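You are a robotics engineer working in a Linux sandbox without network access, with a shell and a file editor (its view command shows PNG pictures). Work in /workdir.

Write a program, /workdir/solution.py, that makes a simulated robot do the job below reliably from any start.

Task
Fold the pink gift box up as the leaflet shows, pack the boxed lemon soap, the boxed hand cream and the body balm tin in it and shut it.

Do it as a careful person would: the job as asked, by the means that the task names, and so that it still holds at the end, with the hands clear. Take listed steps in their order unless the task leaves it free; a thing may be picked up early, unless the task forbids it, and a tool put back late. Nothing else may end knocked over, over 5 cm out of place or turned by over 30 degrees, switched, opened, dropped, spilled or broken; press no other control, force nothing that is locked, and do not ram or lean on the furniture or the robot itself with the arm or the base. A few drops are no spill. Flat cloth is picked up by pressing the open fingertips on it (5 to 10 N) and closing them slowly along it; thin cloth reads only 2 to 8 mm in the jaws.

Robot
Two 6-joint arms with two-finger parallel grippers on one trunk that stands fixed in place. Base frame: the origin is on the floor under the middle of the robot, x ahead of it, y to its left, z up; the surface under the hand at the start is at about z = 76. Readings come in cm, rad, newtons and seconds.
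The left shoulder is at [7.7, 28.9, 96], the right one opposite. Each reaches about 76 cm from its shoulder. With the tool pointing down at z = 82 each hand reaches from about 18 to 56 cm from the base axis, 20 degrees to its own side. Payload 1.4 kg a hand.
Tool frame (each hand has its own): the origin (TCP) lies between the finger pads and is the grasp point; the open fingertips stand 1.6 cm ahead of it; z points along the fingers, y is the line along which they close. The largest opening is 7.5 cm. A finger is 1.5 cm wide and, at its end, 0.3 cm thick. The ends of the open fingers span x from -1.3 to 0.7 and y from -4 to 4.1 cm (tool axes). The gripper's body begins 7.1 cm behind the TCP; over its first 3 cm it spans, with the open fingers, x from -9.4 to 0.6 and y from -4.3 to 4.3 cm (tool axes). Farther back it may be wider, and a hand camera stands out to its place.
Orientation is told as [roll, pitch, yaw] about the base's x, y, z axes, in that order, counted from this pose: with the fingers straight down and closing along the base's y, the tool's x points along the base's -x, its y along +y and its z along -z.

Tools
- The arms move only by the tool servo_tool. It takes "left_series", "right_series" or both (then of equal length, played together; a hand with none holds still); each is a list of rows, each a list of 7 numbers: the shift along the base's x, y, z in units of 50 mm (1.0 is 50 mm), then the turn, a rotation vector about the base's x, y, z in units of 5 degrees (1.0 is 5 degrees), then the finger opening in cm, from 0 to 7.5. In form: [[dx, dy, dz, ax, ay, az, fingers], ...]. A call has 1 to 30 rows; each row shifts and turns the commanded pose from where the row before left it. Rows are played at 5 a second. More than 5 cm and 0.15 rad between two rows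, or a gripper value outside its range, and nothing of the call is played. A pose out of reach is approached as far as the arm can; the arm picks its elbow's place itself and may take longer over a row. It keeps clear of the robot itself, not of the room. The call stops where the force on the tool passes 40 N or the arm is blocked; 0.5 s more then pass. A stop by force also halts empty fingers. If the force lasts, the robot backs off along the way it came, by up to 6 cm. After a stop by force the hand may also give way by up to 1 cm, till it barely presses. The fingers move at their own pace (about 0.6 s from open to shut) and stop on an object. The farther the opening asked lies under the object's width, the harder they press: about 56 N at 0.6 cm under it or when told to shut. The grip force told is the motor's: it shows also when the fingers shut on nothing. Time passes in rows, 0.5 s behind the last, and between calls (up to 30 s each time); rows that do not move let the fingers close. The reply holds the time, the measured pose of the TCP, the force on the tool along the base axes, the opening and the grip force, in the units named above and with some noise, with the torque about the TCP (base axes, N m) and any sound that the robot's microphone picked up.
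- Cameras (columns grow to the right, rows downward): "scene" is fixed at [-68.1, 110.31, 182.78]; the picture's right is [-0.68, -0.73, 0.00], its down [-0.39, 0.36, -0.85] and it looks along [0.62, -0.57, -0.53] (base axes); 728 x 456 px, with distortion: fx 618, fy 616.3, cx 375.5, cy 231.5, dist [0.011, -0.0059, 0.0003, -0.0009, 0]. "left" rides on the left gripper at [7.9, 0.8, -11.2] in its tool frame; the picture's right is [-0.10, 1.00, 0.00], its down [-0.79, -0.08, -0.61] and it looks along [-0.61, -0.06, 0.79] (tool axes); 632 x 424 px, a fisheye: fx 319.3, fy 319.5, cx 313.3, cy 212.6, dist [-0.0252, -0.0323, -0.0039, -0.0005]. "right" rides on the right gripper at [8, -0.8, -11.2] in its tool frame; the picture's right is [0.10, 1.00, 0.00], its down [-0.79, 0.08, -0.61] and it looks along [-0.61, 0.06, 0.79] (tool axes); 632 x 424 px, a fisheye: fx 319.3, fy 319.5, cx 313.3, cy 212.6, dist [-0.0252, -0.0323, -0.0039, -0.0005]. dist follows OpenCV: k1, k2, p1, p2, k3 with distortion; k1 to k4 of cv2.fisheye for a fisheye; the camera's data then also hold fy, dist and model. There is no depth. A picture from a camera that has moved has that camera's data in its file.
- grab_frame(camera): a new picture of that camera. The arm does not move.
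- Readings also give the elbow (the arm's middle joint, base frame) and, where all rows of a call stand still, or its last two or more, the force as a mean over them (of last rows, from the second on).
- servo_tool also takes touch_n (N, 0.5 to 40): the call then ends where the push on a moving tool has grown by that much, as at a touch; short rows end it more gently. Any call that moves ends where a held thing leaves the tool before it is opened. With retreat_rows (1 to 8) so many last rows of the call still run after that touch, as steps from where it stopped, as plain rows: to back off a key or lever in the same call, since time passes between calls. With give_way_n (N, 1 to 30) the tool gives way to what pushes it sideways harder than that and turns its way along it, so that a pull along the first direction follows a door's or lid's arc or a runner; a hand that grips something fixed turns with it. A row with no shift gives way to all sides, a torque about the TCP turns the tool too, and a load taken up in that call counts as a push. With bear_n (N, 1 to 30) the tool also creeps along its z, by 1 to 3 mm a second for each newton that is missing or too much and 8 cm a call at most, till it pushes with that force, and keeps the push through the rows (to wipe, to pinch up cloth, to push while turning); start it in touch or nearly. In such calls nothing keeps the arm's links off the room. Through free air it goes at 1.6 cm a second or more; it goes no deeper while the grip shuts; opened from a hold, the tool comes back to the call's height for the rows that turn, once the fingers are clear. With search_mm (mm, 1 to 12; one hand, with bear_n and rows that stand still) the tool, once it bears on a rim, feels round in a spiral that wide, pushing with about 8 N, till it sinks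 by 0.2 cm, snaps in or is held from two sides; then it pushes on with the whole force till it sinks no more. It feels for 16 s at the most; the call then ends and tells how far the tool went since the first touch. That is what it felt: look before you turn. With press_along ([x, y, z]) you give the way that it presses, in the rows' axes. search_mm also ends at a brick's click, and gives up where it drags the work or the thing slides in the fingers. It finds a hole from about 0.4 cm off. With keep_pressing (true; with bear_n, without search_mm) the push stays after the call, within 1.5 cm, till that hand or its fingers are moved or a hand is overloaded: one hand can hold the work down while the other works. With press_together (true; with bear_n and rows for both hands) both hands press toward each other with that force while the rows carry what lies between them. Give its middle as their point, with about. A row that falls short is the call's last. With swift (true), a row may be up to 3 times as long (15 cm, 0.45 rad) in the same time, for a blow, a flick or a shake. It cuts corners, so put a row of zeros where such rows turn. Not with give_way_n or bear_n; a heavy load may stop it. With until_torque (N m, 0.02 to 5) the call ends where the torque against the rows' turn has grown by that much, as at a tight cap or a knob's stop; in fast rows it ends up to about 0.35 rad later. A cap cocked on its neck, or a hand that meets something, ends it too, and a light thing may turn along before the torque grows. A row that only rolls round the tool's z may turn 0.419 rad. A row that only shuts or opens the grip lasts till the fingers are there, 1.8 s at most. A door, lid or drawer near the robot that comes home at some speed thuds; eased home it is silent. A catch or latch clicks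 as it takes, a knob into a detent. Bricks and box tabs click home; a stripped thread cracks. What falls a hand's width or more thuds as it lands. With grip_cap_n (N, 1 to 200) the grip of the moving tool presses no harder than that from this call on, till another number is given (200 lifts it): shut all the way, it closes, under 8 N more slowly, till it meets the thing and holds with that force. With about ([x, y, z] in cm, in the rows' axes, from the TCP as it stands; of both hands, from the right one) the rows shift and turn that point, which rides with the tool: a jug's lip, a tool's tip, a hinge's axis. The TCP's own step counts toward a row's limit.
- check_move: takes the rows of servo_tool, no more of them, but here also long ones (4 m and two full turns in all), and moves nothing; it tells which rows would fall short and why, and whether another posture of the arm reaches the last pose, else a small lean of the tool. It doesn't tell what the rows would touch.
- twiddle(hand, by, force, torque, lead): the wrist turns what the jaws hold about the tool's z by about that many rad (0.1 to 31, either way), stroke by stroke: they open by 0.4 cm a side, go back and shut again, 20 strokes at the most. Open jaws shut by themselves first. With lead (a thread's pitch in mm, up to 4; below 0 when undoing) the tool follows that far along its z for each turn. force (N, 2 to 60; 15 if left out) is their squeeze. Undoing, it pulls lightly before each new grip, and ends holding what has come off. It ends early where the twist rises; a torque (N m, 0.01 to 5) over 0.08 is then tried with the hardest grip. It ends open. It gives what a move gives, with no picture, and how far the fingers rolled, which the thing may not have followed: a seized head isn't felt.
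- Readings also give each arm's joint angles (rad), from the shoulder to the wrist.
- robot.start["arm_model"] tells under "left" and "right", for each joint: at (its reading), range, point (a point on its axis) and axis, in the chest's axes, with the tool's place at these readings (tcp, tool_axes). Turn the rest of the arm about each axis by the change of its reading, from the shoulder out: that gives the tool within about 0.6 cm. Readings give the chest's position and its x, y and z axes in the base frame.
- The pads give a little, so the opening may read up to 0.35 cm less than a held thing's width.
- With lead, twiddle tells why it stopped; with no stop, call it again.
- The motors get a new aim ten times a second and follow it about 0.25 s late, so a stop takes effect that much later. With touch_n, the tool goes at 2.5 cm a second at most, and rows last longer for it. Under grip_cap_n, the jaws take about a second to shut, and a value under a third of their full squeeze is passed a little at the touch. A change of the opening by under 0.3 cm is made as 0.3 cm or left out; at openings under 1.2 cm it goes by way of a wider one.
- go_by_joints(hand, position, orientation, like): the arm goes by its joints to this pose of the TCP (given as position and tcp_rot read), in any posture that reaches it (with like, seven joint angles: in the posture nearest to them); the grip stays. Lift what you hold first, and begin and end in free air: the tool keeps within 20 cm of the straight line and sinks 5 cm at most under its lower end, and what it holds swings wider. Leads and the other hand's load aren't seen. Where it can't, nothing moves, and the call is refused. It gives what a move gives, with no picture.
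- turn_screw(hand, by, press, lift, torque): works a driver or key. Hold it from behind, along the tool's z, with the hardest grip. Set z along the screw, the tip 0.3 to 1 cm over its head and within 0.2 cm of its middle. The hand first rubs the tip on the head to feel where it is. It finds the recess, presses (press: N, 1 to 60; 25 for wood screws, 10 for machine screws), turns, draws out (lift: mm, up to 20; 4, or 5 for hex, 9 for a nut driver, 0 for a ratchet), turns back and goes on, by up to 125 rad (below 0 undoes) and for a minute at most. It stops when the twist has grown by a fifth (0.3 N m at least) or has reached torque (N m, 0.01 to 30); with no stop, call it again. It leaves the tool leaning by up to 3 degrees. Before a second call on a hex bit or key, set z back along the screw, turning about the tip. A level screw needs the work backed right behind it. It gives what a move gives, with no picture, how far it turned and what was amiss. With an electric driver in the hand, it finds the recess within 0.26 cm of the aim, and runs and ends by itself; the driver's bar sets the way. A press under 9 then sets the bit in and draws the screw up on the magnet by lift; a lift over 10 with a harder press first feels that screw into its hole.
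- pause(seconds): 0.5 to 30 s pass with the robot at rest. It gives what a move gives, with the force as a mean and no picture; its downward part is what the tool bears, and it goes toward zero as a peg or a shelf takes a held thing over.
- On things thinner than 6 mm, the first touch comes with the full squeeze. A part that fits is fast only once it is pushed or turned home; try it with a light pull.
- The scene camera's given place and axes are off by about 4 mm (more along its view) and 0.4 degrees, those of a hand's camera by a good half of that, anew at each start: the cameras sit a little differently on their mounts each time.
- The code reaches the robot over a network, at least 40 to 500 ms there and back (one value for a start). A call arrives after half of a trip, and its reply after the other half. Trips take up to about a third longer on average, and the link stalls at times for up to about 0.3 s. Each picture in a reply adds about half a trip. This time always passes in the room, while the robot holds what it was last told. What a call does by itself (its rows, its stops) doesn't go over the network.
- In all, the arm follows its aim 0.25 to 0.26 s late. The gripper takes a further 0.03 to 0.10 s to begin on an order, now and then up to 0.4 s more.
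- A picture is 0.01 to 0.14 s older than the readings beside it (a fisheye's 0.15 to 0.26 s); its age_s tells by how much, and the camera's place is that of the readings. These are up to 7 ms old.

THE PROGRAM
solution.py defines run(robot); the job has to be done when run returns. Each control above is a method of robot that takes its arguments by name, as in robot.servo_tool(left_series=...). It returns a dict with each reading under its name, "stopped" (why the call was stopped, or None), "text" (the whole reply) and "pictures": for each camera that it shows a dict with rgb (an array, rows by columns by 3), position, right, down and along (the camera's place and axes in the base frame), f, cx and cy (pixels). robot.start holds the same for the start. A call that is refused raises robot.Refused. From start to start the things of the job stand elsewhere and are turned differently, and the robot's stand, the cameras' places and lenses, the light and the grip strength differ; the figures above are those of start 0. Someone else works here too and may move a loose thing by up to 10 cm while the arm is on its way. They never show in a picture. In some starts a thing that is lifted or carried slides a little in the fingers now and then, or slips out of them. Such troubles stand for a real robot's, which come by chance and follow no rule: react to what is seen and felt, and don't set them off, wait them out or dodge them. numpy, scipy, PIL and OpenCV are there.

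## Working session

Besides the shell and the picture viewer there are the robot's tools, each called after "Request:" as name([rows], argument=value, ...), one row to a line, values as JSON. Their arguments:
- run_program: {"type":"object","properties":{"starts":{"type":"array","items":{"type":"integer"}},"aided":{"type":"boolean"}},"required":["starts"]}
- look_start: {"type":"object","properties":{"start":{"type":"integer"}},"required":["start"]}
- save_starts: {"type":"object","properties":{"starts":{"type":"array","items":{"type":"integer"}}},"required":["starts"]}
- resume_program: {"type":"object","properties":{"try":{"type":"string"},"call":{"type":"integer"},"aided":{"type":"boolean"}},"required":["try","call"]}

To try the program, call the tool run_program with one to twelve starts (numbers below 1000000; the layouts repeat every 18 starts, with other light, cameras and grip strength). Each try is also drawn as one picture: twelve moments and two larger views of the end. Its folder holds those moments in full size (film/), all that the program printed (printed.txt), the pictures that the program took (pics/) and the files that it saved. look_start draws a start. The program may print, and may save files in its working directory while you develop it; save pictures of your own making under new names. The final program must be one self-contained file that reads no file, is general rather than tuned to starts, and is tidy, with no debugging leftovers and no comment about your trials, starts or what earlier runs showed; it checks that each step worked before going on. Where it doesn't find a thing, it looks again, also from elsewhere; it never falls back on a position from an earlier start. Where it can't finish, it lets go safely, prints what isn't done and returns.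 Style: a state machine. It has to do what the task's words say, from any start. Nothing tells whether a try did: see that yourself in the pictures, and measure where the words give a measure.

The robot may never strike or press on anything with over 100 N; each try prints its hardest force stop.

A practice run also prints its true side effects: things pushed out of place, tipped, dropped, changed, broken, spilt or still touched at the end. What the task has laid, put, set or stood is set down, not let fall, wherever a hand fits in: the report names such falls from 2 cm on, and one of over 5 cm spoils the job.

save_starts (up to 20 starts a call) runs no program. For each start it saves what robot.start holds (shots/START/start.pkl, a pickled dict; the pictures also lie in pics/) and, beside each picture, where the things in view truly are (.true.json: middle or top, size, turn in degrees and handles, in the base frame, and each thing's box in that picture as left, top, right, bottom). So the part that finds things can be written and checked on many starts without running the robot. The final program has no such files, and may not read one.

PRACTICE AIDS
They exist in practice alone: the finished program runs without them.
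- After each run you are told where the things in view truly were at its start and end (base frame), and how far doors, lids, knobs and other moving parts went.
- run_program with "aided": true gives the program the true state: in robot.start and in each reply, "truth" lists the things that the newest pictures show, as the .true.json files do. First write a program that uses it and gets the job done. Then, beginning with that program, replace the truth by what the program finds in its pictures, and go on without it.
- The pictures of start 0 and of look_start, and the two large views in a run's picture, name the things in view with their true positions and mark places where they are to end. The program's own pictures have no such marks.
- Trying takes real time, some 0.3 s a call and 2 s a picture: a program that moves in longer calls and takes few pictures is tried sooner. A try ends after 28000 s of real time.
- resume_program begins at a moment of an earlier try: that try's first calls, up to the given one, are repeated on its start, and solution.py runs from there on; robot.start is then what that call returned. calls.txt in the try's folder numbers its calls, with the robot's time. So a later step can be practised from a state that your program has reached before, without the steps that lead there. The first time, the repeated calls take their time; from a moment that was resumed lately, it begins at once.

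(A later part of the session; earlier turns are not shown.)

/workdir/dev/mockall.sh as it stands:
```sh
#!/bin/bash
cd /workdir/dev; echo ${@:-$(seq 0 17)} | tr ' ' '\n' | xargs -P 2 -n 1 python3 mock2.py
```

Request:
run_program(starts=[0,1,5,9,16], aided=true)

```text
start 0: the program ran to its end; ended at 1222 s after 560 calls; force stops 1, the hardest at 40 N; side effects: none; picture: runs/060_start0/film.png
truly, at the start (base frame, cm): pink gift box middle [43.7, -10.3, 76.1], turned 151.0 degrees; boxed lemon soap middle [68.1, -18.4, 78.3], turned 91.0 degrees; pink gift box inside top [43.7, -10.4, 76.3], turned 151.0 degrees; boxed hand cream middle [68.4, -4.4, 78.3], turned 91.0 degrees; body balm tin middle [68.7, 8.0, 78.2], turned 89.0 degrees; pink gift box lid middle [33.0, -29.4, 76.1], turned to -0.0 degrees (shut 90.0, open 0.0); pink gift box back wall middle [38.2, -20.0, 76.1], turned to -0.0 degrees (shut 90.0, open 0.0); pink gift box right front ear middle [39.1, 5.3, 76.1], turned to -0.0 degrees (shut 90.0, open 0.0); pink gift box right lid wing middle [23.5, -24.4, 76.1], turned to 0.0 degrees (shut 90.0, open 0.0); pink gift box left lid wing middle [42.1, -34.9, 76.1], turned to 0.0 degrees (shut 90.0, open 0.0); pink gift box right back ear middle [28.1, -14.2, 76.1], turned to 0.0 degrees (shut 90.0, open 0.0); pink gift box left back ear middle [48.4, -25.7, 76.1], turned to 0.0 degrees (shut 90.0, open 0.0); pink gift box lid flap middle [27.9, -38.3, 76.1], turned to 0.0 degrees (shut 90.0, open 0.0); pink gift box right side middle [33.5, -4.5, 76.1], turned to 0.0 degrees (shut 90.0, open 0.0); pink gift box front wall middle [49.3, -0.5, 76.1], turned to -0.0 degrees (shut 90.0, open 0.0); pink gift box wall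 top middle [50.7, 2.0, 76.1], turned to -0.0 degrees (shut 90.0, open 0.0)
truly, at the end (base frame, cm): pink gift box middle [32.8, -2.9, 76.1], turned -180.0 degrees; pink gift box wall top middle [32.8, 5.5, 81.3], turned to 86.5 degrees (shut 90.0, open 0.0); pink gift box front wall middle [32.8, 5.8, 78.7], turned to 89.4 degrees (shut 90.0, open 0.0); pink gift box inner wall middle [32.8, 5.1, 78.8], turned to 92.7 degrees (shut 90.0, open 0.0); pink gift box right side middle [23.7, -2.9, 78.7], turned to 91.4 degrees (shut 90.0, open 0.0); pink gift box right lid wing middle [24.1, -3.3, 78.9], turned to 90.0 degrees (shut 90.0, open 0.0); pink gift box lid middle [32.8, -3.6, 80.9], turned to 94.6 degrees (shut 90.0, open 0.0); pink gift box back wall middle [32.8, -11.6, 78.7], turned to 87.7 degrees (shut 90.0, open 0.0); pink gift box left side middle [41.9, -2.9, 78.7], turned to 89.7 degrees (shut 90.0, open 0.0); gift box leaflet middle [48.7, 46.3, 89.3], turned -72.0 degrees
truly, parts that move: pink gift box lid turns from 90 (shut) to 0 (open) degrees: -0 at the start, -0.8 to 94.7 on the way, 94.6 at the end; pink gift box back wall turns from 90 (shut) to 0 (open) degrees: -0 at the start, -1.9 to 90.5 on the way, 87.7 at the end; pink gift box right front ear turns from 90 (shut) to 0 (open) degrees: -0 at the start, -29.6 to 152.2 on the way, 89.6 at the end; pink gift box right lid wing turns from 90 (shut) to 0 (open) degrees: 0 at the start, -0.2 to 155.2 on the way, 90 at the end; pink gift box left lid wing turns from 90 (shut) to 0 (open) degrees: 0 at the start, 0 to 155.5 on the way, 89.8 at the end; pink gift box right back ear turns from 90 (shut) to 0 (open) degrees: 0 at the start, -29.6 to 149.9 on the way, 89.5 at the end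; pink gift box left back ear turns from 90 (shut) to 0 (open) degrees: 0 at the start, -20.8 to 150.1 on the way, 89.5 at the end; pink gift box lid flap turns from 90 (shut) to 0 (open) degrees: 0 at the start, -16.8 to 112.7 on the way, 85.1 at the end

start 1: the program ran to its end; ended at 173 s after 83 calls; force stops 0; side effects: none; picture: runs/060_start1/film.png
truly, at the start (base frame, cm): pink gift box middle [25.4, -6.9, 76.1], turned 172.0 degrees; boxed lemon soap middle [49.9, 7.8, 78.3], turned -89.0 degrees; pink gift box inside top [25.3, -7.1, 76.3], turned 172.0 degrees; boxed hand cream middle [49.7, -6.2, 78.3], turned -89.0 degrees; body balm tin middle [49.4, -18.7, 78.2], turned -91.0 degrees; pink gift box left back ear middle [35.3, -19.6, 76.1], turned to 0.0 degrees (shut 90.0, open 0.0); pink gift box left lid wing middle [32.7, -30.5, 76.1], turned to 0.0 degrees (shut 90.0, open 0.0); pink gift box back wall middle [23.7, -18.0, 76.1], turned to -0.0 degrees (shut 90.0, open 0.0); pink gift box inner wall middle [27.8, 9.9, 76.1], turned to -0.0 degrees (shut 90.0, open 0.0); pink gift box wall top middle [27.4, 7.1, 76.1], turned to -0.0 degrees (shut 90.0, open 0.0); pink gift box front wall middle [27.0, 4.2, 76.1], turned to -0.0 degrees (shut 90.0, open 0.0); pink gift box left side middle [37.0, -8.6, 76.1], turned to 0.0 degrees (shut 90.0, open 0.0); pink gift box lid middle [22.2, -28.6, 76.1], turned to -0.0 degrees (shut 90.0, open 0.0); pink gift box right front ear middle [15.4, 5.9, 76.1], turned to -0.0 degrees (shut 90.0, open 0.0); pink gift box left front ear middle [38.6, 2.6, 76.1], turned to -0.0 degrees (shut 90.0, open 0.0); pink gift box lid flap middle [20.7, -38.7, 76.1], turned to 0.0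 degrees (shut 90.0, open 0.0)
truly, at the end (base frame, cm): pink gift box middle [28.5, -7.0, 76.1], turned 170.0 degrees; boxed lemon soap middle [49.9, 7.8, 78.3], turned -89.0 degrees; pink gift box inside top [28.5, -7.2, 76.3], turned 170.0 degrees; boxed hand cream middle [49.7, -6.2, 78.3], turned -89.0 degrees; body balm tin middle [49.4, -18.7, 78.2], turned -91.0 degrees; pink gift box left lid wing middle [35.0, -30.8, 76.2], turned to 0.0 degrees (shut 90.0, open 0.0); pink gift box lid flap middle [22.7, -38.7, 76.1], turned to 0.0 degrees (shut 90.0, open 0.0); pink gift box inner wall middle [31.6, 9.7, 76.2], turned to -0.0 degrees (shut 90.0, open 0.0); pink gift box lid middle [24.6, -28.6, 76.2], turned to -0.0 degrees (shut 90.0, open 0.0); pink gift box right front ear middle [19.1, 6.2, 76.2], turned to 0.0 degrees (shut 90.0, open 0.0); pink gift box wall top middle [31.1, 6.9, 76.2], turned to -0.0 degrees (shut 90.0, open 0.0); pink gift box left back ear middle [36.4, -19.7, 78.7], turned to -15.7 degrees (shut 90.0, open 0.0); pink gift box front wall middle [30.6, 4.0, 76.2], turned to 0.1 degrees (shut 90.0, open 0.0); pink gift box back wall middle [26.5, -18.1, 76.2], turned to 0.0 degrees (shut 90.0, open 0.0); pink gift box right lid wing middle [14.0, -27.0, 76.2], turned to 0.0 degrees (shut 90.0, open 0.0); pink gift box left front ear middle [40.4, 2.1, 78.7], turned to -15.8 degrees (shut 90.0, open 0.0)
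truly, parts that move: pink gift box left back ear turns from 90 (shut) to 0 (open) degrees: 0 at the start, -34.5 to 0.2 on the way, -15.7 at the end; pink gift box left lid wing turns from 90 (shut) to 0 (open) degrees: 0 at the start, 0 to 0 on the way, 0 at the end; pink gift box back wall turns from 90 (shut) to 0 (open) degrees: -0 at the start, -0 to 0.1 on the way, 0 at the end; pink gift box inner wall turns from 90 (shut) to 0 (open) degrees: -0 at the start, -0 to -0 on the way, -0 at the end; pink gift box wall top turns from 90 (shut) to 0 (open) degrees: -0 at the start, -0 to -0 on the way, -0 at the end; pink gift box front wall turns from 90 (shut) to 0 (open) degrees: -0 at the start, -0 to 0.2 on the way, 0.1 at the end; pink gift box left side turns from 90 (shut) to 0 (open) degrees: 0 at the start, 0 to 148.4 on the way, 88.1 at the end; pink gift box lid turns from 90 (shut) to 0 (open) degrees: -0 at the start, -0.1 to -0 on the way, -0 at the end

start 5: the program ran to its end; ended at 1278 s after 613 calls; force stops 2, the hardest at 40 N; side effects: none; picture: runs/060_start5/film.png
truly, at the start (base frame, cm): pink gift box middle [35.7, -5.3, 76.1], turned -178.0 degrees; boxed lemon soap middle [58.9, 0.0, 78.3], turned -98.0 degrees; pink gift box inside top [35.7, -5.4, 76.3], turned -178.0 degrees; boxed hand cream middle [56.5, -13.8, 78.3], turned -98.0 degrees; body balm tin middle [54.4, -26.2, 78.2], turned -100.0 degrees; pink gift box right front ear middle [23.5, 5.5, 76.1], turned to -0.0 degrees (shut 90.0, open 0.0); pink gift box back wall middle [36.2, -16.5, 76.1], turned to -0.0 degrees (shut 90.0, open 0.0); pink gift box lid middle [36.6, -27.2, 76.1], turned to 0.0 degrees (shut 90.0, open 0.0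); pink gift box front wall middle [35.2, 6.0, 76.1], turned to -0.0 degrees (shut 90.0, open 0.0); pink gift box wall top middle [35.1, 8.8, 76.1], turned to -0.0 degrees (shut 90.0, open 0.0); pink gift box right side middle [24.0, -5.8, 76.1], turned to 0.0 degrees (shut 90.0, open 0.0); pink gift box right lid wing middle [26.0, -28.0, 76.1], turned to 0.0 degrees (shut 90.0, open 0.0); pink gift box right back ear middle [24.5, -16.9, 76.1], turned to 0.0 degrees (shut 90.0, open 0.0); pink gift box inner wall middle [35.0, 11.7, 76.1], turned to -0.0 degrees (shut 90.0, open 0.0); pink gift box left lid wing middle [47.3, -27.0, 76.1], turned to 0.0 degrees (shut 90.0, open 0.0); pink gift box left back ear middle [47.9, -15.9, 76.1], turned to 0.0 degrees (shut 90.0, open 0.0)
truly, at the end (base frame, cm): pink gift box middle [30.8, -7.3, 76.1], turned -178.0 degrees; boxed lemon soap middle [58.9, 0.0, 78.3], turned -98.0 degrees; pink gift box inside top [30.8, -7.5, 76.3], turned -178.0 degrees; boxed hand cream middle [56.5, -13.8, 78.3], turned -98.0 degrees; body balm tin middle [54.4, -26.2, 78.2], turned -100.0 degrees; pink gift box lid flap middle [31.7, -39.5, 76.2], turned to 0.0 degrees (shut 90.0, open 0.0); pink gift box lid middle [31.4, -29.2, 76.2], turned to -0.3 degrees (shut 90.0, open 0.0); pink gift box wall top middle [30.5, 4.4, 80.5], turned to 57.1 degrees (shut 90.0, open 0.0); pink gift box inner wall middle [30.6, 2.0, 81.9], turned to 44.7 degrees (shut 90.0, open 0.0); pink gift box right lid wing middle [20.8, -29.8, 76.2], turned to 0.1 degrees (shut 90.0, open 0.0); pink gift box left lid wing middle [42.1, -29.3, 76.2], turned to 0.1 degrees (shut 90.0, open 0.0); pink gift box front wall middle [30.6, 2.9, 78.2], turned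 to 52.2 degrees (shut 90.0, open 0.0); pink gift box right front ear middle [24.3, 1.0, 78.8], turned to 87.7 degrees (shut 90.0, open 0.0); pink gift box back wall middle [31.1, -18.5, 76.2], turned to 0.2 degrees (shut 90.0, open 0.0); pink gift box left front ear middle [36.9, 1.4, 78.7], turned to 86.8 degrees (shut 90.0, open 0.0); pink gift box right back ear middle [24.6, -16.0, 78.8], turned to 86.5 degrees (shut 90.0, open 0.0)
truly, parts that move: pink gift box right front ear turns from 90 (shut) to 0 (open) degrees: -0 at the start, -31 to 150.9 on the way, 87.7 at the end; pink gift box back wall turns from 90 (shut) to 0 (open) degrees: -0 at the start, -1.6 to 1.3 on the way, 0.2 at the end; pink gift box lid turns from 90 (shut) to 0 (open) degrees: 0 at the start, -0.5 to 0.5 on the way, -0.3 at the end; pink gift box front wall turns from 90 (shut) to 0 (open) degrees: -0 at the start, -1.8 to 90.6 on the way, 52.2 at the end; pink gift box wall top turns from 90 (shut) to 0 (open) degrees: -0 at the start, -0 to 98.4 on the way, 57.1 at the end; pink gift box right side turns from 90 (shut) to 0 (open) degrees: 0 at the start, 0 to 147.6 on the way, 87 at the end; pink gift box right lid wing turns from 90 (shut) to 0 (open) degrees: 0 at the start, 0 to 0.2 on the way, 0.1 at the end; pink gift box right back ear turns from 90 (shut) to 0 (open) degrees: 0 at the start, -30.9 to 150.2 on the way, 86.5 at the end

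start 9: the program ran to its end; ended at 796 s after 323 calls; force stops 0; side effects: none; picture: runs/060_start9/film.png
truly, at the start (base frame, cm): pink gift box middle [26.3, 5.5, 76.1], turned -175.0 degrees; boxed lemon soap middle [49.7, -7.5, 78.3], turned 83.0 degrees; pink gift box inside top [26.3, 5.3, 76.3], turned -175.0 degrees; boxed hand cream middle [52.0, 6.3, 78.3], turned 83.0 degrees; body balm tin middle [54.0, 18.7, 78.2], turned 81.0 degrees; pink gift box back wall middle [27.2, -5.7, 76.1], turned to -0.0 degrees (shut 90.0, open 0.0); pink gift box inner wall middle [24.9, 22.4, 76.1], turned to -0.0 degrees (shut 90.0, open 0.0); pink gift box lid middle [28.1, -16.4, 76.1], turned to 0.0 degrees (shut 90.0, open 0.0); pink gift box left front ear middle [37.0, 17.7, 76.1], turned to -0.0 degrees (shut 90.0, open 0.0); pink gift box wall top middle [25.1, 19.6, 76.1], turned to -0.0 degrees (shut 90.0, open 0.0); pink gift box front wall middle [25.3, 16.7, 76.1], turned to -0.0 degrees (shut 90.0, open 0.0); pink gift box right back ear middle [15.6, -6.6, 76.1], turned to 0.0 degrees (shut 90.0, open 0.0); pink gift box left back ear middle [38.9, -4.7, 76.1], turned to 0.0 degrees (shut 90.0, open 0.0); pink gift box right lid wing middle [17.5, -17.6, 76.1], turned to 0.0 degrees (shut 90.0, open 0.0); pink gift box left lid wing middle [38.8, -15.8, 76.1], turned to 0.0 degrees (shut 90.0, open 0.0); pink gift box right side middle [14.6, 4.5, 76.1], turned to 0.0 degrees (shut 90.0, open 0.0)
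truly, at the end (base frame, cm): pink gift box middle [25.9, 4.6, 76.1], turned -175.0 degrees; boxed lemon soap middle [49.7, -7.5, 78.3], turned 83.0 degrees; pink gift box inside top [26.0, 4.4, 76.3], turned -175.0 degrees; boxed hand cream middle [52.0, 6.3, 78.3], turned 83.0 degrees; body balm tin middle [54.0, 18.7, 78.2], turned 81.0 degrees; pink gift box inner wall middle [24.4, 21.5, 76.2], turned to 0.0 degrees (shut 90.0, open 0.0); pink gift box wall top middle [24.7, 18.7, 76.2], turned to 0.0 degrees (shut 90.0, open 0.0); pink gift box front wall middle [24.9, 15.8, 76.2], turned to 0.1 degrees (shut 90.0, open 0.0); pink gift box lid flap middle [28.8, -27.4, 76.1], turned to 0.0 degrees (shut 90.0, open 0.0); pink gift box left front ear middle [36.6, 16.9, 76.2], turned to 0.0 degrees (shut 90.0, open 0.0); pink gift box right side middle [14.3, 3.5, 76.2], turned to 0.1 degrees (shut 90.0, open 0.0); pink gift box left side middle [37.6, 5.7, 76.2], turned to 0.0 degrees (shut 90.0, open 0.0); pink gift box lid middle [27.9, -17.2, 76.2], turned to -0.0 degrees (shut 90.0, open 0.0); pink gift box left lid wing middle [38.6, -16.6, 76.2], turned to 0.0 degrees (shut 90.0, open 0.0); pink gift box right lid wing middle [17.3, -18.5, 76.2], turned to 0.0 degrees (shut 90.0, open 0.0); gift box leaflet middle [38.8, 48.6, 89.3], turned -81.0 degrees
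truly, parts that move: pink gift box back wall turns from 90 (shut) to 0 (open) degrees: -0 at the start, -0 to 0.1 on the way, 0 at the end; pink gift box inner wall turns from 90 (shut) to 0 (open) degrees: -0 at the start, -0 to -0 on the way, 0 at the end; pink gift box lid turns from 90 (shut) to 0 (open) degrees: 0 at the start, -0.1 to 0 on the way, -0 at the end; pink gift box left front ear turns from 90 (shut) to 0 (open) degrees: -0 at the start, -0 to -0 on the way, 0 at the end; pink gift box wall top turns from 90 (shut) to 0 (open) degrees: -0 at the start, -0 to -0 on the way, 0 at the end; pink gift box front wall turns from 90 (shut) to 0 (open) degrees: -0 at the start, -0 to 0.1 on the way, 0.1 at the end; pink gift box right back ear turns from 90 (shut) to 0 (open) degrees: 0 at the start, 0 to 0.1 on the way, 0.1 at the end; pink gift box left back ear turns from 90 (shut) to 0 (open) degrees: 0 at the start, 0 to 0.1 on the way, 0.1 at the end

start 16: the program ran to its end; ended at 1332 s after 620 calls; force stops 1, the hardest at 40 N; side effects: none; picture: runs/060_start16/film.png
truly, at the start (base frame, cm): pink gift box middle [29.8, -14.9, 76.1], turned -160.0 degrees; boxed lemon soap middle [56.6, 7.1, 78.3], turned -85.0 degrees; pink gift box inside top [29.9, -15.1, 76.3], turned -160.0 degrees; boxed hand cream middle [57.4, -6.9, 78.3], turned -85.0 degrees; body balm tin middle [58.0, -19.3, 78.2], turned -87.0 degrees; gift box leaflet middle [45.3, 37.7, 89.3], turned -85.0 degrees; pink gift box back wall middle [33.8, -25.5, 76.1], turned to -0.0 degrees (shut 90.0, open 0.0); pink gift box right back ear middle [22.8, -29.5, 76.1], turned to 0.0 degrees (shut 90.0, open 0.0); pink gift box left back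 ear middle [44.7, -21.3, 76.1], turned to 0.0 degrees (shut 90.0, open 0.0); pink gift box lid middle [37.5, -35.5, 76.1], turned to 0.0 degrees (shut 90.0, open 0.0); pink gift box right side middle [18.8, -19.0, 76.1], turned to 0.0 degrees (shut 90.0, open 0.0); pink gift box left side middle [40.8, -10.8, 76.1], turned to 0.0 degrees (shut 90.0, open 0.0); pink gift box right lid wing middle [27.6, -39.5, 76.1], turned to 0.0 degrees (shut 90.0, open 0.0); pink gift box left lid wing middle [47.6, -32.1, 76.1], turned to 0.0 degrees (shut 90.0, open 0.0); pink gift box front wall middle [25.9, -4.4, 76.1], turned to -0.0 degrees (shut 90.0, open 0.0); pink gift box wall top middle [24.9, -1.7, 76.1], turned to -0.0 degrees (shut 90.0, open 0.0)
truly, at the end (base frame, cm): pink gift box middle [33.5, -6.1, 76.1], turned -178.0 degrees; pink gift box wall top middle [33.3, 2.2, 81.3], turned to 85.3 degrees (shut 90.0, open 0.0); pink gift box right front ear middle [27.1, 2.0, 78.7], turned to 89.6 degrees (shut 90.0, open 0.0); pink gift box front wall middle [33.3, 2.5, 78.7], turned to 89.5 degrees (shut 90.0, open 0.0); pink gift box inner wall middle [33.3, 1.8, 78.8], turned to 93.9 degrees (shut 90.0, open 0.0); gift box leaflet middle [45.3, 37.7, 89.3], turned -85.0 degrees; pink gift box back wall middle [33.7, -14.9, 78.7], turned to 88.6 degrees (shut 90.0, open 0.0); pink gift box right side middle [24.3, -6.4, 78.7], turned to 89.7 degrees (shut 90.0, open 0.0); pink gift box right lid wing middle [24.8, -6.8, 78.9], turned to 89.3 degrees (shut 90.0, open 0.0); pink gift box lid middle [33.5, -6.8, 80.9], turned to 93.8 degrees (shut 90.0, open 0.0); pink gift box left side middle [42.7, -5.9, 78.7], turned to 89.6 degrees (shut 90.0, open 0.0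); eye pencil middle [66.9, -16.8, 83.5], turned -89.0 degrees
truly, parts that move: pink gift box back wall turns from 90 (shut) to 0 (open) degrees: -0 at the start, -2 to 90.5 on the way, 88.6 at the end; pink gift box right back ear turns from 90 (shut) to 0 (open) degrees: 0 at the start, -9.3 to 149.5 on the way, 89.5 at the end; pink gift box left back ear turns from 90 (shut) to 0 (open) degrees: 0 at the start, -21.6 to 150.4 on the way, 89.5 at the end; pink gift box lid turns from 90 (shut) to 0 (open) degrees: 0 at the start, -0.8 to 93.8 on the way, 93.8 at the end; pink gift box right side turns from 90 (shut) to 0 (open) degrees: 0 at the start, 0 to 139.1 on the way, 89.7 at the end; pink gift box left side turns from 90 (shut) to 0 (open) degrees: 0 at the start, 0 to 144 on the way, 89.6 at the end; pink gift box right lid wing turns from 90 (shut) to 0 (open) degrees: 0 at the start, -1.2 to 153.8 on the way, 89.3 at the end; pink gift box left lid wing turns from 90 (shut) to 0 (open) degrees: 0 at the start, 0 to 155.2 on the way, 90.2 at the end
```

```bash
cd /workdir
for s in 1 9; do echo "== $s"; grep -v "look@" runs/060_start$s/log.txt | cut -c1-170 | head -24; done
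```

```text
== 1
## SURVEY @0 t0  [25.4 -6.9 -8. ]
  leaflet (array([31.4, 24. ]), array([31.3, 66. ]))
  good hand cream [49.2 -6.1 77.  91.2] [49.7, -6.2, 78.3] -89.0 0
  good body balm tin [ 49.1 -18.5  76.9  -0.9] [49.4, -18.7, 78.2] -91.0 0
  good lemon soap [49.5  7.9 76.8 89.7] [49.9, 7.8, 78.3] -89.0 0
## SIDES @16 t45  [25.4 -6.9 -8. ]
> drag_blank [ 4.9 -0.5  0. ] @16 t45
  =  [ 28.6  -6.9 -10. ]
> loosen_side 1 @24 t56
  = Fs12 [ 28.7  -6.9 -10. ]
> lift_side 1 @37 t82
  = Fs66 [ 28.6  -7.  -10. ]
> crease_side 1 @55 t111
  = Fs80 Ffe-8 Fbe-8 [ 28.6  -7.  -10. ]
> crease_side 1 @67 t132
  = Fs88 Ffe-16 Fbe-16 [ 28.5  -7.  -10. ]
Stopped: there is no place at which the arms have room. Not done: the sides are up; the ears are turned in; the front wall is rolled over the ears and locked; the back wa
END SIDES calls 83 sim 173 real 115 Fs88? Ffe-16 Fbe-16
== 9
## SURVEY @0 t0  [26.3  5.5  5. ]
  leaflet (array([33.8, 26.8]), array([27.2, 68.2]))
  good hand cream [52.   6.  76.9 81.7] [52.0, 6.3, 78.3] 83.0 0
  good body balm tin [53.8 18.2 77.  -4.7] [54.0, 18.7, 78.2] 81.0 0
  good lemon soap [49.4 -7.9 76.9 82. ] [49.7, -7.5, 78.3] 83.0 0
## SIDES @16 t43  [26.3  5.5  5. ]
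> drag_blank [  2.3 -11.8   0. ] @16 t43
  TEXT 22 right hand out of reach, approached as far as the arm can: row 1 (row 1: the arm would meet the robot's body; short by 1.2 cm and 0.052 rad)
Setback: an arm fell short of its place.
## RECOVER @22 t52  [26.3  5.5  5. ]
## SIDES @32 t74  [26.5  5.3  5. ]
> drag_blank [  1.9 -11.8   0. ] @32 t74
  TEXT 37 right hand out of reach, approached as far as the arm can: row 2 (row 2: the arm would meet the robot's body; short by 0.9 cm and 0.017 rad)
Setback: an arm fell short of its place.
## RECOVER @37 t83  [26.5  5.3  5. ]
## SIDES @45 t103  [26.5  5.3  5. ]
> drag_blank [  2.  -11.8   0. ] @45 t103
  TEXT 50 right hand out of reach, approached as far as the arm can: row 2 (row 2: the arm would meet the robot's body; short by 0.6 cm and 0.017 rad)
Setback: an arm fell short of its place.
## RECOVER @50 t112  [26.5  5.3  5. ]
## SIDES @58 t132  [26.4  5.3  5. ]
> drag_blank [  1.8 -11.9   0. ] @58 t132
  TEXT 62 right hand out of reach, approached as far as the arm can: row 2 (row 2: the arm would meet the robot's body; short by 0.7 cm and 0.017 rad)
Setback: an arm fell short of its place.
```

```bash
cd /workdir; grep -v "look@" runs/060_start5/log.txt | cut -c1-150 | sed -n '5,200p'
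```

```text
  good lemon soap [58.9 -0.3 76.9 82.7] [58.9, 0.0, 78.3] -98.0 0
## SIDES @16 t50  [35.7 -5.3  2. ]
> loosen_side 1 @16 t50
  = Fs8 [36.2 -5.2  2. ]
> loosen_side 1 @29 t83
  = Fs13 [35.7 -5.3  3. ]
> lift_side 1 @42 t113
  = Fs65 [35.5 -5.4  1. ]
> crease_side 1 @61 t148
  = Fs76 Ffe-10 Fbe-10 [35.5 -5.4  1. ]
> crease_side 1 @73 t172
  = Fs77 Ffe-21 Fbe-21 [35.5 -5.4  1. ]
> crease_side 1 @85 t195
  = Fs95 Ffe-40 Fbe-40 [35.5 -5.5  1. ]
> carry_box 1 [ 39.5  -6.  -10. ] @97 t218
  = Fs89 Ffe-39 Fbe-40 [ 39.3  -5.4 -10. ]
> loosen_side -1 @111 t243
  = Fs89 Ffe-39 Fbe-39? Ns7 [38.5 -5.2 -9. ]
> loosen_side -1 @127 t283
  = Fs89 Ffe-39 Fbe-39? Ns8 [38.4 -5.2 -9. ]
> lift_side -1 @140 t314
  = Fs89 Ffe-39 Fbe-39 Ns12 [38.5 -5.2 -9. ]
> lift_side -1 @155 t346
  = Fs89 Ffe-39 Fbe-39 Ns10 [ 39.6  -5.1 -13. ]
> loosen_side -1 @167 t362
  TEXT 181 stopped in row 5 (left hand): the force on the tool passed its limit at 40 N (the readings are from after the stop); the commanded pose is 
Setback: stopped in row 5 (left hand): the force on the tool passed its limit at 40 N (the readings are from after the stop); the commanded pose is no
## RECOVER @181 t394 Fs89 Ffe-39 Fbe-39? Ns12 [ 39.   -5.3 -13. ]
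## SIDES @189 t420 Fs89 Ffe-39 Fbe-39 Ns12 [ 39.   -5.3 -13. ]
> loosen_side -1 @189 t420
  = Fs89 Ffe-39 Fbe-39? Ns15 [ 39.1  -5.4 -13. ]
> lift_side -1 @202 t453
  = Fs89 Ffe-39 Fbe-39 Ns62 [ 39.6  -5.4 -15. ]
> crease_side -1 @220 t488
  = Fs89 Ffe-39 Fbe-39 Ns86 Nfe-14 Nbe-14 [ 39.6  -5.4 -15. ]
## EARS @232 t510 Fs89 Ffe-39 Fbe-39 Ns86 Nfe-14 Nbe-14 [ 39.6  -5.4 -15. ]
> carry_box -1 [ 33.5 -10.4   0. ] @232 t510
  = Fs89 Ffe-39 Fbe-39? Ns87 Nfe-14 Nbe-14 [ 33.3 -10.6   0. ]
> turn_ear -1 1 151 @248 t538
  TEXT 257 stopped in row 3 (right hand): the force on the tool passed its limit at 40 N (the readings are from after the stop); the commanded pose is
Setback: stopped in row 3 (right hand): the force on the tool passed its limit at 40 N (the readings are from after the stop); the commanded pose is n
## RECOVER @257 t560 Fs89? Ffe-39? Fbe-39 Ns88 Nfe35 Nbe-14 [ 32.3 -10.1   4. ]
## EARS @267 t587 Fs89 Ffe-39 Fbe-39? Ns87 Nfe18 Nbe-14 [ 32.5 -10.2   3. ]
> carry_box -1 [ 33.5 -10.4   0. ] @267 t587
  = Fs89 Ffe-39 Fbe-39? Ns87 Nfe17 Nbe-14 [ 33.5 -10.   -1. ]
> turn_ear -1 1 151 @279 t608
  = Fs89? Ffe-39? Fbe-39 Ns87 Nfe88 Nbe-14 [33.5 -9.9 -1. ]
> turn_ear 1 1 151 @294 t648
  = Fs90 Ffe86 Fbe-39 Ns87? Nfe88 Nbe-14 [33.4 -9.8  0. ]
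> turn_ear -1 -1 151 @308 t680
  = wt1 Fs90 Ffe86 Fbe-39? Ns87 Nfe88 Nbe87 [ 33.4 -10.    0. ]
> turn_ear 1 -1 151 @324 t723
  = wt2 Fs89 Ffe86 Fbe87 Ns87 Nfe88 Nbe87 [ 33.4 -10.    0. ]
## FRONT_WALL @337 t753 wt2 Fs89 Ffe86 Fbe87 Ns87 Nfe88 Nbe87 [ 33.4 -10.    0. ]
> loosen_front @337 t753
  = wt5 iw-2 Fs89 Ffe86 Fbe87? Ns87 Nfe87 Nbe87? [32.6 -9.9  2. ]
> loosen_front @350 t789
  = wt6 iw-1 Fs89 Ffe86 Fbe87? Ns87 Nfe87 Nbe87? [32.5 -9.5  2. ]
> carry_box -1 [ 33. -11.   0.] @362 t821
  = wt6 iw-1 Fs89 Ffe86 Fbe86 Ns87 Nfe87 Nbe87 [ 32.9 -10.5  -1. ]
> loosen_front @375 t843
  = wt6 iw-2 Fs89 Ffe86 Fbe86? Ns87 Nfe87 Nbe87? [ 32.7 -10.5   0. ]
> loosen_front @387 t876
  = wt8 iw-1 Fs89 Ffe86 Fbe86? Ns87 Nfe87 Nbe87? [ 32.7 -10.2   0. ]
> loosen_front @400 t908
  = wt9 iw-1 Fs89 Ffe86 Fbe86? Ns87 Nfe87 Nbe87? [32.6 -9.9  0. ]
> prefold_front @414 t941
  = fw14 wt54 iw4 Fs89 Ffe86 Fbe86 Ns87 Nfe87 Nbe87 [32.7 -9.9  0. ]
> roll_front @436 t993
> click_front @459 t1028
  = fw52 wt57 iw35 Fs91 Ffe88 Fbe86 Ns87 Nfe88 Nbe87 [32.7 -9.9  0. ]
  = fw52 wt57 iw35 Fs91 Ffe88 Fbe86 Ns87 Nfe88 Nbe87 [32.7 -9.9  0. ]
> roll_front @469 t1044
  TEXT 489 stopped in row 2 (left hand): the held thing left the tool; the commanded pose is now the measured one
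  TEXT 491 stopped in row 2 (left hand): the held thing left the tool; the commanded pose is now the measured one
> click_front @494 t1081
  = fw52 wt57 iw41 Fs91 Ffe88 Fbe86 Ns87 Nfe88 Nbe87 [32.1 -9.   0. ]
  = fw52 wt57 iw41 Fs91 Ffe88 Fbe86 Ns87 Nfe88 Nbe87 [32.1 -9.   0. ]
> roll_front @504 t1098
  TEXT 524 stopped in row 2 (left hand): the held thing left the tool; the commanded pose is now the measured one
  TEXT 526 stopped in row 2 (left hand): the held thing left the tool; the commanded pose is now the measured one
> click_front @529 t1137
  = fw52 wt57 iw45 Fs89 Ffe87 Fbe86 Ns87 Nfe88 Nbe87 [31.6 -8.1  1. ]
  = fw52 wt57 iw45 Fs89 Ffe87 Fbe86 Ns87 Nfe88 Nbe87 [31.6 -8.1  1. ]
> roll_front @539 t1153
  TEXT 559 stopped in row 2 (left hand): the held thing left the tool; the commanded pose is now the measured one
  TEXT 561 stopped in row 2 (left hand): the held thing left the tool; the commanded pose is now the measured one
> click_front @564 t1192
  = fw52 wt57 iw45 Fs89 Ffe87 Fbe86 Ns87 Nfe88 Nbe86 [31.1 -7.4  1. ]
  = fw52 wt57 iw45 Fs89 Ffe87 Fbe86 Ns87 Nfe88 Nbe86 [31.1 -7.4  1. ]
> roll_front @574 t1209
  TEXT 594 stopped in row 2 (left hand): the held thing left the tool; the commanded pose is now the measured one
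> click_front @598 t1246
  = fw52 wt57 iw45 Fs89 Ffe87 Fbe86 Ns87 Nfe88 Nbe86 [30.9 -7.3  2. ]
  = fw52 wt57 iw45 Fs89 Ffe87 Fbe86 Ns87 Nfe88 Nbe86 [30.9 -7.3  2. ]
Stopped: roll_front was tried 5 times. Not done: the front wall is rolled over the ears and locked; the back wall is up; the wings of the lid are turn
END FRONT_WALL calls 613 sim 1278 real 826 fw52 wt57 iw45 Fs89? Ffe87 Fbe86? Ns87? Nfe88 Nbe86
```

```bash
cd /workdir; sq() { grep -v "look@" runs/$1/log.txt | sed -E 's/ (F|N)(fe|be)(8[4-9]|9[0-2])\??//g; s/stopped in row//; s/\(the readings.*//; s/; the commanded.*//' | cut -c1-125; }; sq 060_start0 | sed -n '6,200p'; echo; sq 060_start16 | sed -n '6,200p'
```

```text
## SIDES @16 t49  [ 43.7 -10.3 -29. ]
> drag_blank [-5.6 10.6  0. ] @16 t49
  =  [ 40.6  -4.6 -29. ]
> drag_blank [-1.5  2.9  0. ] @24 t64
  =  [ 39.8  -2.9 -28. ]
> loosen_side -1 @32 t76
  = Ns6 [ 39.5  -2.7 -28. ]
> loosen_side -1 @46 t111
  = Ns10 [ 39.4  -2.8 -28. ]
> lift_side -1 @59 t142
  = Ns46 [ 40.1  -3.  -30. ]
> crease_side -1 @78 t179
  = Ns86 Nfe-13 Nbe-13 [ 40.1  -3.  -30. ]
> carry_box -1 [32.5 -7.   0. ] @90 t203
  = Ffe1 Ns86 Nfe-13 Nbe-13 [32.8 -7.4  0. ]
> loosen_side 1 @105 t230
  = Fs6 Ns86 Nfe-13? Nbe-13 [33.6 -7.4  0. ]
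> loosen_side 1 @119 t267
  = Fs12 Ns86 Nfe-13 Nbe-13 [33.1 -7.4  0. ]
> lift_side 1 @132 t297
  = Fs61 Ns86 Nfe-13 Nbe-13 [32.9 -7.6 -2. ]
> crease_side 1 @153 t334
  = Fs84 Ffe-8 Fbe-8 Ns86 Nfe-13 Nbe-13 [32.9 -7.7 -2. ]
## EARS @165 t358 Fs84 Ffe-8 Fbe-8 Ns86 Nfe-13 Nbe-13 [32.9 -7.7 -2. ]
> carry_box -1 [ 33.5 -10.4   0. ] @165 t358
  = Fs84 Ffe-8 Fbe-8? Ns86 Nfe-13 Nbe-13 [ 33.7 -10.6   0. ]
> turn_ear -1 1 151 @179 t384
  = Fs84? Ffe-8? Fbe-8 Ns87 Nbe-13 [ 33.2 -10.4   2. ]
> turn_ear 1 1 151 @195 t424
  = Fs85 Fbe-8 Ns87? Nbe-13 [ 33.3 -10.4   2. ]
> turn_ear -1 -1 151 @207 t455
  = Fs84 Fbe-7 Ns87 [ 33.3 -10.5   2. ]
> turn_ear 1 -1 151 @223 t497
  = Fs85 Ns87 [ 33.3 -10.5   2. ]
## FRONT_WALL @235 t528 Fs85 Ns87 [ 33.3 -10.5   2. ]
> loosen_front @235 t528
  = wt5 Fs85 Ffe80 Ns87 [ 34.3 -10.8   1. ]
> carry_box -1 [ 32. -11.   0.] @248 t566
  = wt5 Fs85 Ffe80 Ns87 [ 31.7 -11.4   0. ]
> loosen_front @261 t588
  = wt8 iw4 Fs85 Ffe80 Ns87 [ 31.7 -11.4   0. ]
> prefold_front @275 t624
  = fw24 wt22 iw34 Fs82 Ffe83 Ns87 [ 31.7 -11.3   0. ]
> roll_front @295 t674
  TEXT 315  2 (left hand): the held thing left the tool
> click_front @319 t713
  TEXT 326 heard: click, click
  = fw90 wt83 iw96 Fs89 Ns89 [ 31.6 -11.1   0. ]
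  = fw90 wt83 iw96 Fs89 Ns89 [ 31.6 -11.1   0. ]
> level_wall_top @329 t728
  = fw89 wt88 iw92 Fs89 Ns89 [ 31.4 -11.3   1. ]
## BACK_WALL @338 t748 fw89 wt88 iw92 Fs89 Ns89 [ 31.4 -11.3   1. ]
> carry_box -1 [33. -7.  0.] @338 t748
  = fw89 wt88 iw92 Fs89 Ns91 [32.7 -7.8  0. ]
> raise_lid @350 t764
> hold_tray @350 t764
  = fw89 wt88 iw92 Fs89 Ns91 [32.9 -7.8  0. ]
  = fw89 wt88 iw92 bw-2? l3 f1 Fs89? Ns92 [33.1 -8.4 -1. ]
## WINGS @363 t799 fw89 wt88 iw92 bw-2? l3 f1 Fs89? Ns92 [33.1 -8.4 -1. ]
> hold_tray [ 34.  -1. -28.] 12 @364 t805
  = fw89 wt88 iw92 bw39 l3? f1 Fs89 Ns92 [ 34.2  -1.5 -28. ]
> fold_wing -1 @369 t812
  = fw89 wt87 iw92 bw40 l3 f-4 Fs89? Ns89 Nw90 [ 34.2  -1.2 -29. ]
> fold_wing 1 @382 t850
  = fw89 wt87 iw92 bw38 l3 f-6 Fs89? Fw91 Ns89 Nw90? [ 34.1  -1.2 -29. ]
## FLAP @394 t883 fw89 wt87 iw92 bw38 l3 f-6 Fs89? Fw91 Ns89 Nw90? [ 34.1  -1.2 -29. ]
> hold_tray [33. -2. -3.] @395 t888
  = fw90 wt87 iw92 bw38 l3 f-6 Fs89 Fw91? Ns92 Nw90? [32.8 -2.6 -3. ]
> fold_flap @401 t895
  = fw90 wt87 iw92 bw38? l3 f56 Fs89? Fw91 Ns92 Nw90 [32.8 -2.7 -4. ]
## PACK @418 t936 fw89 wt87 iw92 bw39 l3 f56 Fs89 Fw91? Ns92 Nw90? [32.8 -3.  -4. ]
> draw_nearer hand cream [68.8 -4.4 76.9 -1.6] @418 t936
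  = fw89? wt87? iw92? bw39? l3? f56? Fs89 Fw91? Ns92? Nw90? [32.8 -3.  -4. ]
  good hand cream [62.  -4.9 76.7 80.8] [61.7, -4.7, 77.3] 81.0 0
  good hand cream [62.1 -4.9 76.3 79.8] [61.7, -4.7, 77.3] 81.0 0
> pack_good hand cream @431 t966
  = fw89 wt87 iw92 bw39 l3? f56? Fs89 Fw91 Ns92 Nw90? [32.8 -3.  -4. ]
  good hand cream [37.7 -2.2 75.9 84.8] [37.7, -3.3, 77.6] 85.0 0
> draw_nearer body balm tin [69.   8.2 77.  -0.4] @447 t992
  = fw89? wt87? iw92? bw39? l3 f56 Fs89? Fw91? Ns92? Nw90? [32.8 -3.  -4. ]
  good body balm tin [63.7  9.5 76.7 -0. ] [64.0, 9.3, 77.9] 89.0 17
  good body balm tin [62.8 10.1 76.7 -7.9] [63.4, 9.5, 77.8] 90.0 14
> pack_good body balm tin @462 t1026
  = fw89 wt87 iw92 bw39? l3 f56 Fs89 Fw91 Ns92? Nw90 [32.8 -3.  -4. ]
  good body balm tin [47.7  7.9 76.1  2.2] [47.8, 7.5, 77.2] 42.0 0
  good body balm tin [47.8  7.7 76.   3.1] [47.8, 7.5, 77.2] 42.0 0
> pack_good body balm tin @483 t1062
  = fw89 wt87 iw92 bw39 l3? f56 Fs89 Fw91? Ns92 Nw90? [32.8 -3.  -4. ]
  good body balm tin [30.1  0.5 76.3 -1. ] [30.3, 0.3, 77.5] -126.0 0
> draw_nearer lemon soap [ 68.4 -18.5  76.6   1.6] @499 t1091
  = fw89 wt87 iw92? bw39? l3? f56? Fs89? Fw91? Ns92? Nw90? [32.8 -3.  -4. ]
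  good lemon soap [ 62.8 -18.8  76.6  87.1] [62.5, -18.8, 77.8] 89.0 14
  good lemon soap [ 62.8 -18.8  76.5  87.4] [62.5, -18.8, 77.8] 89.0 14
> pack_good lemon soap @514 t1129
  = fw89 wt87 iw92 bw39 l3 f56? Fs89 Fw91? Ns92 Nw90 [32.8 -3.  -4. ]
  good lemon soap [30.2 -6.5 76.1 -2.1] [29.9, -6.6, 77.6] 177.0 0
## LID @529 t1153 fw89 wt87 iw92 bw39 l3 f56? Fs89 Fw91? Ns92 Nw90 [32.8 -3.  -4. ]
> shut_lid @529 t1153
  = fw89 wt86 iw93 bw88 l95 f85 Fs90? Fw90 Ns91? Nw90? [32.8 -2.9  0. ]
END DONE calls 560 sim 1222 real 769 fw89 wt86 iw93 bw88 l95 f85 Fs90? Fw90? Ns91 Nw90

## SIDES @16 t48  [ 29.8 -14.9  20. ]
> drag_blank [ 4.1 11.3  0. ] @16 t48
  =  [32.  -9.3 21. ]
> loosen_side 1 @24 t62
  = Fs4 [32.9 -8.9 20. ]
> loosen_side 1 @39 t93
  = Fs5 [32.  -9.1 21. ]
> lift_side 1 @52 t123
  = Fs58 [31.6 -9.6 18. ]
> crease_side 1 @73 t160
  = Fs85 Ffe-8 Fbe-8 [31.6 -9.6 18. ]
> carry_box 1 [37.5 -8.   0. ] @85 t185
  = Fs85 Ffe-8 Fbe-8 [37.6 -8.1  0. ]
> loosen_side -1 @100 t211
  = Fs84 Ffe-8 Fbe-8? Ns6 [36.5 -8.1  1. ]
> loosen_side -1 @114 t249
  = Fs84 Ffe-8 Fbe-8? Ns10 [36.  -8.2  2. ]
> lift_side -1 @127 t277
  = Fs84 Ffe-8 Fbe-8 Ns10 [37.5 -7.7 -4. ]
> lift_side -1 @144 t311
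  = Fs84 Ffe-8 Fbe-8 Ns10 [38.8 -7.5 -9. ]
> loosen_side -1 @158 t328
  = Fs84 Ffe-8 Fbe-8? Ns12 [37.9 -7.8 -9. ]
> lift_side -1 @173 t365
  = Fs84 Ffe-7 Fbe-8 Ns16 [ 40.8  -8.4 -16. ]
> carry_box 1 [37.5 -8.   0. ] @191 t400
  = Fs85 Ffe-7 Fbe-8 Ns16 [37.1 -8.2  1. ]
> loosen_side -1 @207 t428
  TEXT 217  3 (left hand): the force on the tool passed its limit at 40 N 
Setback:  3 (left hand): the force on the tool passed its limit at 40 N 
## RECOVER @217 t455 Fs84 Ffe-7 Fbe-8? Ns16 [37.1 -8.1  0. ]
## SIDES @226 t480 Fs84 Ffe-7 Fbe-8 Ns16 [37.2 -8.1  0. ]
> lift_side -1 @226 t480
  = Fs84 Ffe-7 Fbe-8 Ns53 [38.3 -7.8 -4. ]
> crease_side -1 @247 t519
  = Fs84 Ffe-7 Fbe-8 Ns82 Nfe-1 Nbe-1 [38.3 -7.8 -4. ]
## EARS @259 t542 Fs84 Ffe-7 Fbe-8 Ns82 Nfe-1 Nbe-1 [38.3 -7.8 -4. ]
> carry_box -1 [ 34.5 -10.4   0. ] @259 t542
  = Fs84 Ffe-7 Fbe-8? Ns82 Nfe-1 Nbe-1 [ 34.5 -10.9   0. ]
> turn_ear -1 1 151 @274 t568
  = Fs84? Ffe-7? Fbe-8 Ns82 Nbe-1 [ 34.5 -10.9   1. ]
> turn_ear 1 1 151 @290 t608
  = Fs85 Ffe83 Fbe-8 Ns82? Nbe-1 [ 34.5 -10.9   1. ]
> turn_ear -1 -1 151 @302 t638
  = Fs85 Ffe83 Fbe-8 Ns82 [ 34.6 -11.    1. ]
> turn_ear 1 -1 151 @319 t681
  = Fs85 Ffe83 Ns82 [ 34.6 -11.    1. ]
## FRONT_WALL @332 t711 Fs85 Ffe83 Ns82 [ 34.6 -11.    1. ]
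> carry_box 1 [ 31. -13.  -5.] @332 t711
  = Fs85 Ffe83 Ns82 [ 30.9 -12.8  -5. ]
> loosen_front @347 t739
  = wt1 Fs85 Ffe83 Ns82 [ 31.1 -12.4  -5. ]
> loosen_front @360 t775
  = wt2 iw5 Fs85 Ffe83 Ns82 [ 31.3 -12.9  -4. ]
> prefold_front @373 t808
  = fw27 wt6 iw48 Fs84 Ffe83 Ns82 [ 31.3 -12.9  -4. ]
> roll_front @393 t857
> click_front @415 t889
  TEXT 422 heard: click, click
  = fw90 wt84 iw95 Fs89 Ns89 [ 31.2 -12.9  -4. ]
  = fw90 wt84 iw95 Fs89 Ns89 [ 31.2 -12.9  -4. ]
> level_wall_top @425 t904
  = fw89 wt87 iw92 Fs89 Ns89 [ 30.8 -13.1  -3. ]
## BACK_WALL @434 t924 fw89 wt87 iw92 Fs89 Ns89 [ 30.8 -13.1  -3. ]
> carry_box 1 [33. -7.  0.] @434 t924
  = fw89 wt87 iw92 Fs89 Ns89 [33.  -6.9  1. ]
> raise_lid @447 t947
> hold_tray @447 t947
  = fw89 wt87 iw92 Fs89 Ns89 [33.  -6.9  1. ]
  = fw89 wt87 iw92 bw39 f1 Fs89? Ns89 [33.3 -7.6  1. ]
## WINGS @460 t985 fw89 wt87 iw92 bw39 f1 Fs89? Ns89 [33.3 -7.6  1. ]
> hold_tray [ 34.  -1. -28.] 12 @461 t990
  = fw89 wt87 iw92 bw39 f1 Fs89 Ns89 [ 34.5  -0.8 -28. ]
> fold_wing -1 @466 t997
  = fw89 wt87 iw92 bw38 f-1 Fs89 Ns89 Nw90 [ 34.7  -0.8 -28. ]
> fold_wing 1 @479 t1035
  = fw89 wt87 iw92 bw38 f-4 Fs89 Fw90 Ns90 Nw90? [ 34.8  -0.6 -28. ]
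## FLAP @491 t1067 fw89 wt87 iw92 bw38 f-4 Fs89 Fw90 Ns90 Nw90? [ 34.8  -0.6 -28. ]
> hold_tray [33. -2. -3.] @492 t1072
  = fw89 wt87 iw92 bw38 f-4 Fs89 Fw90? Ns90 Nw90? [33.3 -2.3 -2. ]
> fold_flap @498 t1079
  = fw89 wt87 iw92 bw40 f56 Fs89? Fw90 Ns90 Nw89 [33.3 -2.4 -3. ]
## PACK @514 t1116 fw89 wt87 iw92 bw40 f56 Fs89 Fw90? Ns90 Nw89? [33.3 -2.4 -3. ]
  good hand cream [58.1 -6.7 76.8 92.3] [58.0, -6.9, 78.3] -87.0 0
> pack_good hand cream @517 t1127
  = fw89 wt87 iw92 bw40 f56? Fs89 Fw90 Ns90 Nw89? [33.3 -2.4 -3. ]
  good hand cream [38.  -2.5 76.2 87.5] [38.1, -2.5, 77.6] 87.0 0
  good body balm tin [ 58.4 -19.3  76.8   0.2] [58.2, -19.4, 78.2] -89.0 0
> pack_good body balm tin @537 t1163
  = fw89 wt87 iw92 bw40 f56? Fs89 Fw90? Ns90 Nw89 [33.3 -2.4 -3. ]
  good body balm tin [30.2  0.7 76.3  0.5] [30.6, 0.7, 77.5] 87.0 0
  good lemon soap [57.6  7.2 76.4 93.4] [57.7, 7.1, 78.3] -87.0 0
> pack_good lemon soap @559 t1218
  = fw89 wt87 iw92 bw40 f56 Fs89 Fw90? Ns90 Nw89 [33.3 -2.4 -3. ]
  good lemon soap [30.9 -6.5 76.  -0.9] [30.3, -6.3, 77.6] -3.0 0
## LID @577 t1247 fw89 wt87 iw92 bw40 f56 Fs89 Fw90? Ns90 Nw89 [33.3 -2.4 -3. ]
> carry_box -1 [33. -6.  0.] @577 t1247
  = fw89 wt87 iw92 bw39 f56 Fs89 Fw90? Ns90 Nw89? [33.4 -6.   0. ]
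> shut_lid @590 t1266
  = fw90 wt85 iw94 bw89 l94 f86 Fs90 Fw90 Ns90? Nw89? [33.5 -6.1  2. ]
END DONE calls 620 sim 1332 real 880 fw90 wt85 iw94 bw89 l94? f86 Fs90? Fw90? Ns90 Nw89
```

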